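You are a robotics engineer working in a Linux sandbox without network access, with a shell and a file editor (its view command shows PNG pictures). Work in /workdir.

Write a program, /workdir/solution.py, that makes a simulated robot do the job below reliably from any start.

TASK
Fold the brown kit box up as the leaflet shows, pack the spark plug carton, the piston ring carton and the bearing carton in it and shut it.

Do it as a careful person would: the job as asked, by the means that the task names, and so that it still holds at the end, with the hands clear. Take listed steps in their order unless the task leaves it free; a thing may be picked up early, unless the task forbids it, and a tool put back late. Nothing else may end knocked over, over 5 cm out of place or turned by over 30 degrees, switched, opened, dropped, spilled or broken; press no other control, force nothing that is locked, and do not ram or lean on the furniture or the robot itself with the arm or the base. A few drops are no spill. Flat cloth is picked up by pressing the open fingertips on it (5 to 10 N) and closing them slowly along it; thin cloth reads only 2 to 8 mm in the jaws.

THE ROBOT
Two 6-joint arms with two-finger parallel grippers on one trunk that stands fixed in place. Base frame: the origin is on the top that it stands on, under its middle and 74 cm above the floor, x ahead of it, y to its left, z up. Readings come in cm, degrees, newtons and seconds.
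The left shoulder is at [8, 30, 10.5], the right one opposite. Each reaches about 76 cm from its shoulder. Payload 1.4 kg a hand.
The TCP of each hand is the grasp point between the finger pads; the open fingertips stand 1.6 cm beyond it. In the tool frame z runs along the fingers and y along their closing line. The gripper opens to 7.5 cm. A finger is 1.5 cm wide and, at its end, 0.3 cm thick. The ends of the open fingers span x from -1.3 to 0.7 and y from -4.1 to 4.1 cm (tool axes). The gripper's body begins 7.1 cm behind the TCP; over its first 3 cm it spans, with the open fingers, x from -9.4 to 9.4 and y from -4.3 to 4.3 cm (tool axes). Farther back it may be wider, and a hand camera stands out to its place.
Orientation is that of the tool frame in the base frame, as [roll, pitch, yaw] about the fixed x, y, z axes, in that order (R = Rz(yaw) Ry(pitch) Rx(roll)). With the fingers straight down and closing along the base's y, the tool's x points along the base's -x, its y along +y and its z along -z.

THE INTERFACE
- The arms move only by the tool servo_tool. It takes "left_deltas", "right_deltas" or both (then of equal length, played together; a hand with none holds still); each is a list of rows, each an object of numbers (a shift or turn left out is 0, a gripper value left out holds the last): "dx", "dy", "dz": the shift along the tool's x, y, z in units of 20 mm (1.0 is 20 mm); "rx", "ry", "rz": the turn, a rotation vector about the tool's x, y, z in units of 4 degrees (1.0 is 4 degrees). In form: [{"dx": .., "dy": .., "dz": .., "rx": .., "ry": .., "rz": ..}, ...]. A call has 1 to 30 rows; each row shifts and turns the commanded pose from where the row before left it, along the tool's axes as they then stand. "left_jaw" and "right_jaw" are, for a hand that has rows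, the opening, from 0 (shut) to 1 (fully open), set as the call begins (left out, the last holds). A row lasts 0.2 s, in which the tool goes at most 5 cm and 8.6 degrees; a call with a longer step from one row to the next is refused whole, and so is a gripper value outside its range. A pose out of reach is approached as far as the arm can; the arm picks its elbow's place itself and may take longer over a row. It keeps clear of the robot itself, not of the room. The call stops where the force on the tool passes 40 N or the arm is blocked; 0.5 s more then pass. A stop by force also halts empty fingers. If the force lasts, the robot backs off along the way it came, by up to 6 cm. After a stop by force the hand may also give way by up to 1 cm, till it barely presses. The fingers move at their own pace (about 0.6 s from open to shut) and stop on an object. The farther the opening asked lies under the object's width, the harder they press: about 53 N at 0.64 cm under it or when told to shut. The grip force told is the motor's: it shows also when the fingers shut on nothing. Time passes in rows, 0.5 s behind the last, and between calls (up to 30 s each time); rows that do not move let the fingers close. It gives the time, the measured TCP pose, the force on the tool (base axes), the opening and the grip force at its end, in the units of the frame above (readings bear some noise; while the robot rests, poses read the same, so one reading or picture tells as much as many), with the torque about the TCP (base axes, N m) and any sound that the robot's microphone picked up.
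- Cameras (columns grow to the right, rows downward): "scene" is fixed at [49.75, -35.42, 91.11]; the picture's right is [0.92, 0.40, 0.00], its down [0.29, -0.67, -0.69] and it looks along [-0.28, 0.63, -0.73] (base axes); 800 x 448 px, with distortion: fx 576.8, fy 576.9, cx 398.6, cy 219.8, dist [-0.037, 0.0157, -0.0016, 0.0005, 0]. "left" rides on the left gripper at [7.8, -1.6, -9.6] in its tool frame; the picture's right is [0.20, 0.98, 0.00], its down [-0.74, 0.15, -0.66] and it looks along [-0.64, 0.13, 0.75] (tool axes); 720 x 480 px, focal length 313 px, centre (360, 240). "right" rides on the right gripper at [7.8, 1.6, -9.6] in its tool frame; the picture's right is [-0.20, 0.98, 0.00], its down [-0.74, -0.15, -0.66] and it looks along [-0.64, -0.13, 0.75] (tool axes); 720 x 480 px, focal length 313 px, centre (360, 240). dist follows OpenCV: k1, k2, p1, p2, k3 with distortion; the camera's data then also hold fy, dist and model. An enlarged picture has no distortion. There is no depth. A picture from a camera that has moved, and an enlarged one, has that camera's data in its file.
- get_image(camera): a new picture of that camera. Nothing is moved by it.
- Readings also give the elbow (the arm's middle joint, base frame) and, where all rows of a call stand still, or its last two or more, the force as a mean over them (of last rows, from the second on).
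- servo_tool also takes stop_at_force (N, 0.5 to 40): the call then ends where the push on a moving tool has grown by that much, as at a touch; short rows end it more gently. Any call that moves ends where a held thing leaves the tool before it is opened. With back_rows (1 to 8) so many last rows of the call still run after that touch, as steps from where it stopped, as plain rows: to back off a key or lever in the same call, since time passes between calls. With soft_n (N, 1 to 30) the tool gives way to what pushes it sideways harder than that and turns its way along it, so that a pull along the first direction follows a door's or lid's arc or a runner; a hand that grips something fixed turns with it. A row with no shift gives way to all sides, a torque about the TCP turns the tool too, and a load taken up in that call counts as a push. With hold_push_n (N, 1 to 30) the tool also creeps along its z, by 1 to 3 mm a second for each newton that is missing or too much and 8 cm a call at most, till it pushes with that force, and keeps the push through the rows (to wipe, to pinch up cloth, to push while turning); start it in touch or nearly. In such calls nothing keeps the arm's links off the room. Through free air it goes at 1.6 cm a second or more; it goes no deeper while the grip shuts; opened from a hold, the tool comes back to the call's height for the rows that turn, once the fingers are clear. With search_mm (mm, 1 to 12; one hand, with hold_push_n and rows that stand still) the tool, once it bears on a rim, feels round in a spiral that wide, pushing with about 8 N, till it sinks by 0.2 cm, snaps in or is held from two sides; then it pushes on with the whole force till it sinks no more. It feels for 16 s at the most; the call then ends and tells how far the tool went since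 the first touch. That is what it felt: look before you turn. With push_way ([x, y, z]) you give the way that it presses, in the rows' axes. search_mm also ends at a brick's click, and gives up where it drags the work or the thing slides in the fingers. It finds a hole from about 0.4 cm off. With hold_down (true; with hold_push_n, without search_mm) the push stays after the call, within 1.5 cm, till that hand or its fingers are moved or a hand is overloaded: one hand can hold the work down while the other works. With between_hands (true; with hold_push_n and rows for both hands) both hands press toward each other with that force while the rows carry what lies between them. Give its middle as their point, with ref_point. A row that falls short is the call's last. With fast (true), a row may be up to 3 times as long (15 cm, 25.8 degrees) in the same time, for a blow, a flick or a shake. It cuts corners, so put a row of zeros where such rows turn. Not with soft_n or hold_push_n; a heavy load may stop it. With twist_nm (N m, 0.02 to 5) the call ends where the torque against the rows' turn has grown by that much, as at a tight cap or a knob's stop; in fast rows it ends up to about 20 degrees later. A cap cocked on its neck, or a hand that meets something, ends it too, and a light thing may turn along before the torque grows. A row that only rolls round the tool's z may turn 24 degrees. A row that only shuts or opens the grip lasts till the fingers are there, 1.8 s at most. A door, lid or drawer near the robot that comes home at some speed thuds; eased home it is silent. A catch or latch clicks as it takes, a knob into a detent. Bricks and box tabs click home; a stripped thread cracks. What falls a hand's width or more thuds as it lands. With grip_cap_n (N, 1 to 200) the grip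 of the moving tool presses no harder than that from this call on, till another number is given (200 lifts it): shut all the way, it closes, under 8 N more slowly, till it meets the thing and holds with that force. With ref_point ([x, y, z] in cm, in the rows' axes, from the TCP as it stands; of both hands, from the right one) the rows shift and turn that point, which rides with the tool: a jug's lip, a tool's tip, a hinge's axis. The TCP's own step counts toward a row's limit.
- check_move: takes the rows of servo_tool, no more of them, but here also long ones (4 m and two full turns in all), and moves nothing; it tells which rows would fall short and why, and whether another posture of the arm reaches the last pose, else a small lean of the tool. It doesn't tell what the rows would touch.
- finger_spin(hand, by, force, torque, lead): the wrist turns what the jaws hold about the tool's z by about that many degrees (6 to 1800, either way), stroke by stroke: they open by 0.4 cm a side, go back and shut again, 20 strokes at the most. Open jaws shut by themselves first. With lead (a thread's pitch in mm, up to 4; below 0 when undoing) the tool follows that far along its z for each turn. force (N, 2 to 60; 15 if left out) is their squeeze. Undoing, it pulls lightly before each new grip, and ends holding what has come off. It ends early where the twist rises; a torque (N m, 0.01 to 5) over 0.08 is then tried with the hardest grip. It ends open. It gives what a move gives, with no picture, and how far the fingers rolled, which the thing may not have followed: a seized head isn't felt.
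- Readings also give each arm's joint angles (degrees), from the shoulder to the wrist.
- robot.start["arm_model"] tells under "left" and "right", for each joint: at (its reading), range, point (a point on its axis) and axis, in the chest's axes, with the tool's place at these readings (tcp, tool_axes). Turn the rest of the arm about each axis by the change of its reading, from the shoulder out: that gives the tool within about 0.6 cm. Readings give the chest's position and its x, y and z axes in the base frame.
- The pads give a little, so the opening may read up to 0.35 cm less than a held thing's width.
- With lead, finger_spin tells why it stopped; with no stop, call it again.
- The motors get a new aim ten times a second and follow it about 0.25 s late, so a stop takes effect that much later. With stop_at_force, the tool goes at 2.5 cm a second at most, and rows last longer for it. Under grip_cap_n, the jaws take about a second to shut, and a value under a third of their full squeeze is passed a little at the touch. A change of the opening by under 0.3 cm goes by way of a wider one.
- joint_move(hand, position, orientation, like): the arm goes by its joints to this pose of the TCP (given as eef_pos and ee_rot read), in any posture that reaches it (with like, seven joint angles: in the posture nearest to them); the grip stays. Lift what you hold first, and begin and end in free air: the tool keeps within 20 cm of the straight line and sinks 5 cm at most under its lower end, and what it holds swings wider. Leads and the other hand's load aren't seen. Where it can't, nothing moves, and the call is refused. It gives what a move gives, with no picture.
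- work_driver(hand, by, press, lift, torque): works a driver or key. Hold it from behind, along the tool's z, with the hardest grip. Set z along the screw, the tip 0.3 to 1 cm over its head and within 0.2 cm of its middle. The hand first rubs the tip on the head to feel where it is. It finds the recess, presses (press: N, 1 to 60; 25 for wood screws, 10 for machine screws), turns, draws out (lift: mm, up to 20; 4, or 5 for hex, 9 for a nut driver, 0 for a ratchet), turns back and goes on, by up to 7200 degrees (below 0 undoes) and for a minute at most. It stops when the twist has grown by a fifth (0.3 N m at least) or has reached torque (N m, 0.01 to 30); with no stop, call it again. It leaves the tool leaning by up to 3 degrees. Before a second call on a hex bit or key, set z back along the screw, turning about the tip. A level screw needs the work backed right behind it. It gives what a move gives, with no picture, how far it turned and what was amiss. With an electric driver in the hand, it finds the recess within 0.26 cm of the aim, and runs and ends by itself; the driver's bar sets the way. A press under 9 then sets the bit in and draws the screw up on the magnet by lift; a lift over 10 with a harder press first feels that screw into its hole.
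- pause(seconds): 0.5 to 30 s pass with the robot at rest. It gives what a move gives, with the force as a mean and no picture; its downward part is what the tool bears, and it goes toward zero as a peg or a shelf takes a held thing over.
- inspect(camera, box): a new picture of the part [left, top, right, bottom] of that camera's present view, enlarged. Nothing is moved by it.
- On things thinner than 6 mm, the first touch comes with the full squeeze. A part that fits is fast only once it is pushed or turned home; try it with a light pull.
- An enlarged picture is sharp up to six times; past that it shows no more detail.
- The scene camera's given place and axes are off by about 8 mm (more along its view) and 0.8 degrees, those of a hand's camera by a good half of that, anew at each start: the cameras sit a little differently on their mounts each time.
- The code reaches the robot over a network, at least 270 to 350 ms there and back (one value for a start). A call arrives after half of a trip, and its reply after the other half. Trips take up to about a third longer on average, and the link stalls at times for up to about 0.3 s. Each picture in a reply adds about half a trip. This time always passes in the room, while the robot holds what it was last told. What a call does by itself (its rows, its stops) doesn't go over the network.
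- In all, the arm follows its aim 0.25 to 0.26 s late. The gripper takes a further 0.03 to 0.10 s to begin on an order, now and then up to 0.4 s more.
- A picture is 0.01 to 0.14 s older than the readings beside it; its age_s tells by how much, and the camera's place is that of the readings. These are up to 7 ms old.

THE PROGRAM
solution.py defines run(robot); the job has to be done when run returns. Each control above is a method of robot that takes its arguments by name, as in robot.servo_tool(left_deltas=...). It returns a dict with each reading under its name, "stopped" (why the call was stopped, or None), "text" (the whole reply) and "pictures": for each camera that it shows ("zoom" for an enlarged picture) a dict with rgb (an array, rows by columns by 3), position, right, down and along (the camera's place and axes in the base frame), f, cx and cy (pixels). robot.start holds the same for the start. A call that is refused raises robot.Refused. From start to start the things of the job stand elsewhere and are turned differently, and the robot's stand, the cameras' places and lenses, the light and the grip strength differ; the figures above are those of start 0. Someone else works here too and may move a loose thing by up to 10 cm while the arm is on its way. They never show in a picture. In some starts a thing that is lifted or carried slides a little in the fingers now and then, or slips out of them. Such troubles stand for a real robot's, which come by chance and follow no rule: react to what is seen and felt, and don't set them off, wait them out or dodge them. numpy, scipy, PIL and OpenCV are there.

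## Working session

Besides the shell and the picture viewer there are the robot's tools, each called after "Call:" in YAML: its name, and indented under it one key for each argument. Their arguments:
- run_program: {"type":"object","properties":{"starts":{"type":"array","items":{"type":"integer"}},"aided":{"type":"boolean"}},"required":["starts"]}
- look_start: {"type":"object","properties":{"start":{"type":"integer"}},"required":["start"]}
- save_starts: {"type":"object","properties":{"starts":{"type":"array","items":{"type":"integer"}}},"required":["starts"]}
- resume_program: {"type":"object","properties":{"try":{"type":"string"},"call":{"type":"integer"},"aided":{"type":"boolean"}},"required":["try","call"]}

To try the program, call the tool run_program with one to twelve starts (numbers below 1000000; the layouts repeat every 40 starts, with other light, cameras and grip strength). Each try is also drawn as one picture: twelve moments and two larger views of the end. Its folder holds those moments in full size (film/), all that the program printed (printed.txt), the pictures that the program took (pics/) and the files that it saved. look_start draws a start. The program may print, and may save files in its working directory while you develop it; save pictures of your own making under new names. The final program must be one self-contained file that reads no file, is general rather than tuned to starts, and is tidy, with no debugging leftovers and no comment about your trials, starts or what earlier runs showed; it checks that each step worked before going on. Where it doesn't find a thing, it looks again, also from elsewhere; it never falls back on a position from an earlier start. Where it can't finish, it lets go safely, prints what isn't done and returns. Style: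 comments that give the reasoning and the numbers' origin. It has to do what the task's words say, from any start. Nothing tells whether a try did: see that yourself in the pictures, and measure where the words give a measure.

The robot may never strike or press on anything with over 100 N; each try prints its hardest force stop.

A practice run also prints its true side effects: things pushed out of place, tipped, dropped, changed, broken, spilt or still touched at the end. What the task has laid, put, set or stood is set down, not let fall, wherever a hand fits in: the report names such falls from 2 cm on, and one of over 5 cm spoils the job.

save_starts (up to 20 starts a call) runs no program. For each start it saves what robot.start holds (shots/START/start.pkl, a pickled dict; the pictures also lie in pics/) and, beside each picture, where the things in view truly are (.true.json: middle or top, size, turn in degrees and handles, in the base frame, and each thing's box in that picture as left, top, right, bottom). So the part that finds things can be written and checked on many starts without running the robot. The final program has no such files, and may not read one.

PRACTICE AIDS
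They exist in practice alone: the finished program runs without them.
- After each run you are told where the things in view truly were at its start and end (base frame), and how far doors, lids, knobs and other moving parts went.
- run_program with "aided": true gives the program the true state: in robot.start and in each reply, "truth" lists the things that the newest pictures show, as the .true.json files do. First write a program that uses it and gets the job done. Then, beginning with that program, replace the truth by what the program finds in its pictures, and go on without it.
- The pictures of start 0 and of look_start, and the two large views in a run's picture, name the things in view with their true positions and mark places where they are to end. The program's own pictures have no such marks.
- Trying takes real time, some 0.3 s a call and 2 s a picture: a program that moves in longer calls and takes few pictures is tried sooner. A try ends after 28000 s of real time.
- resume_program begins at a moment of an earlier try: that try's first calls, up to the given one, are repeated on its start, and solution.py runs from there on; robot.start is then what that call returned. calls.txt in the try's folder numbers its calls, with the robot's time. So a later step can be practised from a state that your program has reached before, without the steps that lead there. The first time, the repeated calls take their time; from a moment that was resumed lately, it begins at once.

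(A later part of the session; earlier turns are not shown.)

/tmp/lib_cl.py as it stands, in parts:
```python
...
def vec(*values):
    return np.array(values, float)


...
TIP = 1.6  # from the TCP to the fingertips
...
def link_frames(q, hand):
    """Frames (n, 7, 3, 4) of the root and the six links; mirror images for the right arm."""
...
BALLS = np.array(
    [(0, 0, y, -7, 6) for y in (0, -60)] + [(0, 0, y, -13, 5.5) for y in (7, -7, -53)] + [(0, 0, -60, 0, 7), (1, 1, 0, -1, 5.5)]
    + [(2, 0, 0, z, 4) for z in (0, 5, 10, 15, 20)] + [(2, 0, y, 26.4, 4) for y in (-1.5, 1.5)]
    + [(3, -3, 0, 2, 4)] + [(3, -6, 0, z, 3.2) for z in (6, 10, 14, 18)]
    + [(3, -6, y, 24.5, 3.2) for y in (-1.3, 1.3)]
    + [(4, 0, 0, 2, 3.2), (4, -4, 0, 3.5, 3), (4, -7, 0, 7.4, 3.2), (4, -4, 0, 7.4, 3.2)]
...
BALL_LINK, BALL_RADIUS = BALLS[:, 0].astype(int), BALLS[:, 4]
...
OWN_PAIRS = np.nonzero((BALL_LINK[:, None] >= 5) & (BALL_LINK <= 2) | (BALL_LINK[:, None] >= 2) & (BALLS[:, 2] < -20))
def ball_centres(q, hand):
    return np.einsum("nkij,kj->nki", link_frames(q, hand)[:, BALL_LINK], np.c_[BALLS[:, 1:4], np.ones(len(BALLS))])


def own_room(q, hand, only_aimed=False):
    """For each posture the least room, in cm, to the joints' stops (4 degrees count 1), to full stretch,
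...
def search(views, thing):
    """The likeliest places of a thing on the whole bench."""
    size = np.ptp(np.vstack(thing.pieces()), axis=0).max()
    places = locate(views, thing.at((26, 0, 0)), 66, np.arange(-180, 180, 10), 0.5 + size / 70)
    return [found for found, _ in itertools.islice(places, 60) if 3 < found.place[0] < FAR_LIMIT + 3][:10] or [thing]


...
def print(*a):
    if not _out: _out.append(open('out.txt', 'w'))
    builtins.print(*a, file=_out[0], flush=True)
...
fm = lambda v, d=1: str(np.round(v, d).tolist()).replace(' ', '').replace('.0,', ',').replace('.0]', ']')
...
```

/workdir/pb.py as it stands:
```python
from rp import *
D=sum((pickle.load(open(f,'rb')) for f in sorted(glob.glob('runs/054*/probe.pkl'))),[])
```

```bash
cd /workdir && cat >> pb.py <<'E'
BAD,OK=[],[]
for h,q,t in D:
    m=re.search(r'\(row (\d+): ([^;]*)',t)
    k=int(m[1])-1 if m else len(q)
    OK+=list(q[5:k])
    if m and 'body' in m[2] or m and 'itself' in m[2]: BAD.append(q[k])
    elif m: print(m[2])
BAD,OK=np.array(BAD),np.array(OK)
E
python3 - <<'E'
from pb import *
import matplotlib
E
python3 - <<'E'
from pb import *
rb,ro=own_room(BAD,'left',True),own_room(OK,'left',True)
print(len(BAD),np.percentile(rb,[0,10,25,50,75,90,100]),np.percentile(ro,[0,1,5,10,25]))
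im=np.full((900,1000,3),255,'u1')
def tips(q):
    F=link_frames(q,'left')[:,6];P=np.stack([F@vec(0,y,TIP,1) for y in(-3.9,3.9)],1);return P
for Q,col,r in((OK,(0,180,0),1),(BAD[rb>1],(0,0,255),3)):
    for P in tips(Q):
        if P[:,2].min()<1.5:
            p=P[np.argmin(P[:,0])]
            pp=[(int(500-8*p[1]),int(100+12*p[0])) for p in P]
            if r>1: cv2.line(im,*pp,col,1);cv2.line(im,*[(int(200+25*p[0]),int(650-25*p[2])) for p in P],col,1)
            for p,u in zip(P,pp):
                if p[2]<-.3 or r>1: cv2.circle(im,u,r,col,-1)
                if abs(p[1])<36: cv2.circle(im,(int(200+25*p[0]),int(650-25*p[2])),r,col,-1)
for x in range(0,25,5): cv2.putText(im,str(x),(5,100+12*x),0,.4,0);cv2.putText(im,str(x),(200+25*x,890),0,.4,0)
for y in range(-50,60,10): cv2.putText(im,str(y),(500-8*y,15),0,.4,0)
for z in range(-8,5,2): cv2.putText(im,str(z),(5,650-25*z),0,.4,0)
cv2.imwrite('v/a.png',im)
for q,r,P in zip(BAD,rb,tips(BAD)):
    if r>.5 and P[:,2].min()>0:
        c=ball_centres(q,'left')[0];i,j=OWN_PAIRS;d=np.linalg.norm(c[i]-c[j],axis=1)-BALL_RADIUS[i]-BALL_RADIUS[j];k=d.argmin();print(fm(q,0),round(r,1),fm(P.mean(0),0),fm(BALLS[i[k]]),fm(BALLS[j[k]]))
E
```

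```text
the arm would meet the other arm
the arm would meet the other arm
the arm would meet the other arm
the arm would meet the other arm
the arm would meet the other arm
the arm would meet the other arm
the arm would meet the other arm
the arm would meet the other arm
the arm would meet the other arm
the arm would meet the other arm
the arm would meet the other arm
the arm would meet the other arm
the arm would meet the other arm
the arm would meet the other arm
the arm would meet the other arm
the arm would meet the other arm
the arm would meet the other arm
the arm would meet the other arm
the arm would meet the other arm
the arm would meet the other arm
the arm would meet the other arm
the arm would meet the other arm
198 [-1.4 -0.4  0.6  1.8  2.5  3.2  4.5] [-1.2 -0.2  0.8  1.5  2.2]
[59,-34,144,69,56,83] 2.6 [0,13,9] [6,-7.5,2.3,-8.6,2.3] [1,1,0,-1,5.5]
[69,15,113,46,46,-55] 2.6 [8,-3,3] [6,-2.5,-4,-5.5,2.2] [0,-6,-30,-2.5,4.5]
[-78,-26,140,63,93,50] 3.8 [11,43,4] [6,-2.5,4,-5.5,2.2] [1,1,0,-1,5.5]
[-99,-22,136,79,69,28] 1.4 [13,39,8] [6,-2.5,4,-5.5,2.2] [1,1,0,-1,5.5]
[94,-41,155,54,129,-50] 2.0 [19,18,6] [6,-0.5,-2.3,-8.6,2.3] [1,1,0,-1,5.5]
[10,-42,138,79,86,-104] 1.0 [19,30,8] [6,-2.5,-4,-5.5,2.2] [1,1,0,-1,5.5]
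[103,-53,144,65,88,-64] 1.4 [6,15,8] [6,-2.5,-4,-5.5,2.2] [1,1,0,-1,5.5]
[-42,-22,143,64,77,45] 1.6 [19,32,3] [6,-2.5,4,-5.5,2.2] [1,1,0,-1,5.5]
[-82,-26,146,51,95,-44] 2.3 [4,46,2] [6,8.5,-2,-11,2.6] [1,1,0,-1,5.5]
[83,-40,133,81,101,53] 1.8 [7,20,9] [6,0,0,0,1] [1,1,0,-1,5.5]
[-108,-47,157,46,99,91] 3.3 [2,48,2] [6,-4,2.3,-8.6,2.3] [1,1,0,-1,5.5]
[82,30,124,-54,79,-82] 2.1 [15,-26,9] [6,0,0,0,1] [0,0,-60,0,7]
[68,-34,146,62,88,-74] 1.2 [14,18,3] [6,-2.5,-4,-5.5,2.2] [1,1,0,-1,5.5]
[-104,-36,154,45,72,56] 3.3 [11,47,3] [6,-2.5,4,-5.5,2.2] [0,0,7,-13,5.5]
[101,-26,144,58,97,69] 2.4 [1,15,2] [4,-7,0,7.4,3.2] [0,-6,-30,9.5,2.5]
[46,-34,137,76,77,-74] 1.4 [14,21,7] [6,-2.5,-4,-5.5,2.2] [1,1,0,-1,5.5]
[74,46,76,65,51,73] 3.7 [3,-14,2] [6,-2.5,-4,-5.5,2.2] [0,0,-53,-13,5.5]
[76,38,80,47,62,62] 1.5 [5,-18,4] [6,-2.5,-4,-5.5,2.2] [0,0,-60,0,7]
[-51,-54,148,66,120,106] 0.8 [11,45,7] [6,-2.5,4,-5.5,2.2] [1,1,0,-1,5.5]
[-22,-40,143,71,109,-85] 1.8 [14,44,8] [6,-2.5,-4,-5.5,2.2] [1,1,0,-1,5.5]
[61,-36,139,76,111,-94] 2.8 [21,24,9] [6,-7.5,-2.3,-8.6,2.3] [1,1,0,-1,5.5]
[-106,-22,148,57,50,75] 4.5 [17,47,7] [6,-2.5,4,-5.5,2.2] [1,1,0,-1,5.5]
[25,-38,140,68,89,-52] 1.7 [19,27,6] [6,-2.5,-4,-5.5,2.2] [1,1,0,-1,5.5]
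[114,-38,154,50,108,-101] 2.6 [8,11,3] [6,-7.5,-2.3,-8.6,2.3] [1,1,0,-1,5.5]
[60,-35,146,62,92,40] 1.3 [10,19,3] [6,-0.5,2.3,-8.6,2.3] [1,1,0,-1,5.5]
[113,-34,141,72,109,53] 1.8 [4,19,5] [6,-2.5,4,-5.5,2.2] [1,1,0,-1,5.5]
[79,35,79,51,72,38] 2.7 [6,-16,4] [6,8.5,-2,-11,2.6] [0,-6,-30,5.5,2.5]
[-63,-41,155,57,63,74] 1.4 [22,35,5] [6,-2.5,4,-5.5,2.2] [1,1,0,-1,5.5]
[58,-11,146,51,59,110] 2.0 [4,8,2] [6,8.5,-2,-11,2.6] [0,-6,-30,5.5,2.5]
[-75,-34,148,57,95,90] 2.2 [13,44,2] [6,-2.5,4,-5.5,2.2] [1,1,0,-1,5.5]
[-136,-8,136,75,61,13] 2.5 [7,43,7] [6,8.5,-2,-11,2.6] [2,0,0,10,4]
[108,-39,143,68,94,29] 1.4 [2,20,5] [6,-0.5,2.3,-8.6,2.3] [1,1,0,-1,5.5]
[60,-33,151,47,71,33] 3.3 [6,13,3] [6,-0.5,2.3,-8.6,2.3] [1,1,0,-1,5.5]
[-81,-10,131,70,83,-55] 4.5 [7,44,4] [6,0,0,0,1] [0,0,7,-13,5.5]
[42,-57,146,61,83,41] 1.8 [13,17,8] [6,-0.5,2.3,-8.6,2.3] [1,1,0,-1,5.5]
[-55,-60,161,43,100,40] 1.2 [15,44,2] [6,-0.5,2.3,-8.6,2.3] [1,1,0,-1,5.5]
[78,27,96,26,76,44] 2.5 [9,-18,3] [6,8.5,-2,-11,2.6] [0,-6,-30,-2.5,4.5]
[-81,-46,145,67,69,105] 2.2 [19,43,9] [6,-7.5,2.3,-8.6,2.3] [1,1,0,-1,5.5]
[-45,-29,156,43,130,-90] 4.3 [6,52,5] [6,-7.5,-2.3,-8.6,2.3] [1,1,0,-1,5.5]
[69,23,104,64,63,85] 2.1 [6,-4,4] [6,0,0,0,1] [0,-6,-30,-6.5,4.5]
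[61,-32,150,53,72,-90] 3.1 [13,15,1] [6,-2.5,-4,-5.5,2.2] [1,1,0,-1,5.5]
[83,-29,144,61,88,94] 2.8 [3,14,3] [6,-2.5,4,-5.5,2.2] [1,1,0,-1,5.5]
[-90,-21,138,67,86,66] 2.7 [11,43,4] [6,-2.5,4,-5.5,2.2] [1,1,0,-1,5.5]
[77,18,103,61,76,108] 1.1 [5,-6,4] [6,-2.5,4,-5.5,2.2] [0,-6,-30,-2.5,4.5]
[-98,-34,148,54,82,-77] 2.9 [2,46,2] [6,-2.5,-4,-5.5,2.2] [1,1,0,-1,5.5]
[-6,-34,145,61,84,53] 1.7 [19,26,4] [6,-2.5,4,-5.5,2.2] [1,1,0,-1,5.5]
[87,31,91,57,84,96] 0.6 [1,-10,0] [6,-2.5,4,-5.5,2.2] [0,-6,-30,-2.5,4.5]
[-96,-33,146,58,86,-68] 2.6 [1,45,3] [6,-2.5,-4,-5.5,2.2] [1,1,0,-1,5.5]
[84,27,88,66,83,68] 2.6 [4,-7,4] [6,-2.5,4,-5.5,2.2] [0,-6,-30,-2.5,4.5]
[39,-31,138,72,91,-46] 1.9 [17,26,6] [6,-2.5,-4,-5.5,2.2] [1,1,0,-1,5.5]
[78,-33,141,68,79,47] 1.5 [2,17,6] [6,-2.5,4,-5.5,2.2] [1,1,0,-1,5.5]
[-113,-25,144,58,90,77] 3.0 [4,46,2] [6,-2.5,4,-5.5,2.2] [1,1,0,-1,5.5]
[78,38,73,62,66,110] 2.1 [5,-19,6] [6,-2.5,-4,-5.5,2.2] [0,0,-60,0,7]
[87,20,103,8,81,-35] 1.8 [8,-22,7] [3,-6,0,18,3.2] [0,-6,-30,21.5,2.5]
[-82,-20,135,73,80,19] 2.6 [12,39,6] [6,8.5,-2,-11,2.6] [2,0,0,10,4]
[-75,-27,149,53,96,-100] 4.1 [4,48,1] [6,-2.5,-4,-5.5,2.2] [0,0,7,-13,5.5]
[82,38,80,55,65,67] 2.7 [0,-15,3] [6,-2.5,-4,-5.5,2.2] [0,0,-60,0,7]
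[-70,-44,152,55,70,20] 0.5 [17,38,3] [6,-0.5,2.3,-8.6,2.3] [1,1,0,-1,5.5]
[62,-56,162,44,97,108] 1.9 [13,12,3] [6,-7.5,2.3,-8.6,2.3] [1,1,0,-1,5.5]
[-68,-23,137,71,90,-82] 2.8 [7,45,5] [6,-2.5,-4,-5.5,2.2] [1,1,0,-1,5.5]
[46,-28,149,57,83,91] 2.4 [11,15,1] [6,-2.5,4,-5.5,2.2] [1,1,0,-1,5.5]
[-73,-39,141,74,106,-85] 1.6 [1,44,8] [6,-2.5,-4,-5.5,2.2] [1,1,0,-1,5.5]
[-120,-35,142,68,81,62] 1.1 [6,44,6] [6,-2.5,4,-5.5,2.2] [1,1,0,-1,5.5]
[95,-23,150,45,111,-46] 2.6 [14,14,1] [4,-7,0,7.4,3.2] [0,-6,-30,9.5,2.5]
[106,-29,153,50,129,-29] 0.8 [16,16,4] [6,8.5,-2,-11,2.6] [2,0,0,5,4]
[61,-36,133,80,84,-52] 2.0 [12,22,9] [6,-2.5,-4,-5.5,2.2] [1,1,0,-1,5.5]
[82,28,79,81,71,-13] 1.7 [6,-3,8] [6,0,0,0,1] [0,-6,-30,-2.5,4.5]
[-89,-23,135,72,78,-71] 3.0 [6,43,5] [6,-2.5,-4,-5.5,2.2] [1,1,0,-1,5.5]
[-102,-43,140,68,81,-62] 1.8 [2,43,7] [6,-2.5,-4,-5.5,2.2] [1,1,0,-1,5.5]
[86,-35,149,50,79,44] 3.5 [1,14,3] [6,-0.5,2.3,-8.6,2.3] [1,1,0,-1,5.5]
[-82,-60,167,34,118,49] 2.0 [3,48,1] [5,0,0,0,3.3] [1,1,0,-1,5.5]
[-108,-29,141,69,81,109] 2.3 [8,46,5] [6,-7.5,2.3,-8.6,2.3] [1,1,0,-1,5.5]
[-80,-35,145,61,112,85] 2.5 [6,46,4] [6,-2.5,4,-5.5,2.2] [1,1,0,-1,5.5]
[-103,-43,154,47,79,-71] 3.3 [1,47,2] [6,-0.5,-2.3,-8.6,2.3] [1,1,0,-1,5.5]
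[78,-31,133,79,93,51] 2.3 [6,19,8] [6,-2.5,4,-5.5,2.2] [1,1,0,-1,5.5]
[12,-54,148,64,74,85] 1.5 [18,18,9] [6,-2.5,4,-5.5,2.2] [1,1,0,-1,5.5]
[61,-19,137,68,80,45] 3.2 [6,16,5] [6,-2.5,4,-5.5,2.2] [1,1,0,-1,5.5]
[83,19,112,64,102,-27] 1.5 [15,8,1] [6,-7.5,-2.3,-8.6,2.3] [0,-6,-30,-2.5,4.5]
[86,-31,139,69,97,-42] 2.2 [12,19,6] [6,-2.5,-4,-5.5,2.2] [1,1,0,-1,5.5]
[-106,-19,154,54,36,21] 2.0 [19,42,6] [6,-0.5,2.3,-8.6,2.3] [1,1,0,-1,5.5]
[16,-35,149,61,85,-100] 1.3 [21,29,2] [6,-2.5,-4,-5.5,2.2] [1,1,0,-1,5.5]
[-118,-30,133,82,81,25] 1.5 [6,39,9] [6,0,0,0,1] [1,1,0,-1,5.5]
[91,-21,136,69,88,40] 3.0 [2,18,5] [4,-7,0,7.4,3.2] [0,-6,-30,13.5,2.5]
[-85,-22,146,49,98,-41] 2.0 [2,46,1] [6,8.5,-2,-11,2.6] [1,1,0,-1,5.5]
[83,-44,155,49,106,-86] 3.2 [17,15,4] [6,-2.5,-4,-5.5,2.2] [1,1,0,-1,5.5]
[-51,-22,141,71,114,-31] 1.3 [4,43,6] [6,-2.5,-4,-5.5,2.2] [1,1,0,-1,5.5]
[-67,-39,137,75,87,50] 1.4 [14,38,8] [6,-2.5,4,-5.5,2.2] [1,1,0,-1,5.5]
[-111,-34,140,80,67,88] 2.1 [13,44,9] [6,-7.5,2.3,-8.6,2.3] [1,1,0,-1,5.5]
[-101,-35,154,46,89,100] 3.2 [7,49,1] [6,-2.5,4,-5.5,2.2] [0,0,7,-13,5.5]
[10,-21,153,56,58,50] 1.5 [13,16,3] [6,-2.5,4,-5.5,2.2] [1,1,0,-1,5.5]
[83,-4,130,37,96,-30] 1.6 [13,3,2] [6,-7.5,-2.3,-8.6,2.3] [0,-6,-30,-2.5,4.5]
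[-3,-36,145,66,101,-60] 0.5 [17,38,5] [6,-2.5,-4,-5.5,2.2] [1,1,0,-1,5.5]
[75,-24,148,52,110,75] 4.1 [13,15,0] [6,-2.5,4,-5.5,2.2] [1,1,0,-1,5.5]
[67,10,115,53,43,-35] 1.8 [6,0,6] [6,0,0,0,1] [0,-6,-30,-2.5,4.5]
[38,-38,148,68,123,110] 0.5 [21,27,4] [6,-2.5,4,-5.5,2.2] [1,1,0,-1,5.5]
[72,-33,136,77,81,48] 1.3 [3,19,8] [6,-2.5,4,-5.5,2.2] [1,1,0,-1,5.5]
[84,16,132,-32,69,-23] 2.4 [6,-18,4] [3,-6,-1.3,24.5,3.2] [0,-6,-30,9.5,2.5]
[-48,-37,143,66,78,48] 1.3 [19,34,6] [6,-2.5,4,-5.5,2.2] [1,1,0,-1,5.5]
[79,-18,135,71,90,52] 3.2 [5,18,5] [6,-2.5,4,-5.5,2.2] [1,1,0,-1,5.5]
[-91,-30,152,50,70,98] 3.4 [16,47,3] [6,-7.5,2.3,-8.6,2.3] [1,1,0,-1,5.5]
[-74,-63,162,41,79,46] 1.4 [17,44,3] [6,-0.5,2.3,-8.6,2.3] [1,1,0,-1,5.5]
[92,-48,144,68,103,-97] 2.3 [14,15,9] [6,-2.5,-4,-5.5,2.2] [1,1,0,-1,5.5]
[56,-43,145,66,88,-87] 0.6 [17,20,5] [6,-2.5,-4,-5.5,2.2] [1,1,0,-1,5.5]
[-68,-14,147,59,115,-92] 3.1 [-0,47,2] [6,-7.5,-2.3,-8.6,2.3] [1,1,0,-1,5.5]
[-97,-45,151,53,76,-75] 2.5 [4,47,3] [6,-2.5,-4,-5.5,2.2] [1,1,0,-1,5.5]
[-90,-42,154,44,93,45] 3.1 [8,47,2] [6,-0.5,2.3,-8.6,2.3] [1,1,0,-1,5.5]
[-95,-27,143,62,92,83] 2.5 [8,45,3] [6,-2.5,4,-5.5,2.2] [1,1,0,-1,5.5]
[-72,-38,150,48,97,46] 3.0 [12,45,2] [6,-0.5,2.3,-8.6,2.3] [1,1,0,-1,5.5]
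[65,-35,141,68,66,-90] 2.0 [9,15,5] [6,-2.5,-4,-5.5,2.2] [1,1,0,-1,5.5]
[-32,-38,143,70,83,80] 0.5 [20,31,6] [6,-2.5,4,-5.5,2.2] [1,1,0,-1,5.5]
[66,-47,156,53,102,-66] 1.2 [19,21,3] [6,-2.5,-4,-5.5,2.2] [1,1,0,-1,5.5]Traceback (most recent call last):
  File "<stdin>", line 2, in <module>
ModuleNotFoundError: No module named 'matplotlib'
```

View /workdir/v/a.png

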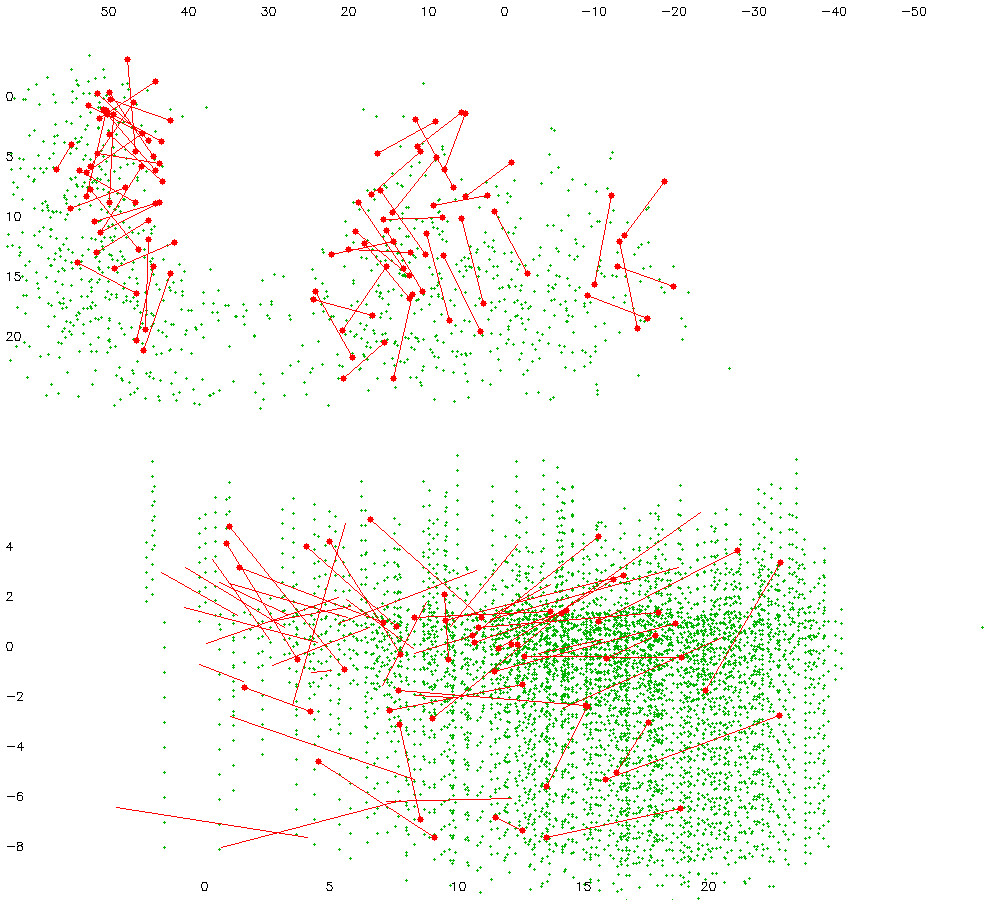

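```bash
cd /workdir; wc -l src/*.py; cat mk
```

```text
   240 src/a_arm.py
   140 src/b_box.py
   179 src/c_rig.py
   447 src/d_sight.py
   128 src/dev.py
   352 src/e_fold.py
   426 src/f_job.py
    15 src/g_run.py
  1927 total
#!/bin/bash
# mk 'P dict' [exp.py] [out]: development build;  mk final
cd /workdir
if [ "$1" = final ]; then cat src/[a-g]_*.py > solution.py; else (cat src/[a-g]_*.py; echo "P = {**globals().get('P', {}), **dict($1)}"; cat src/dev.py ${2:-/dev/null}) > ${3:-solution.py}; fi
```

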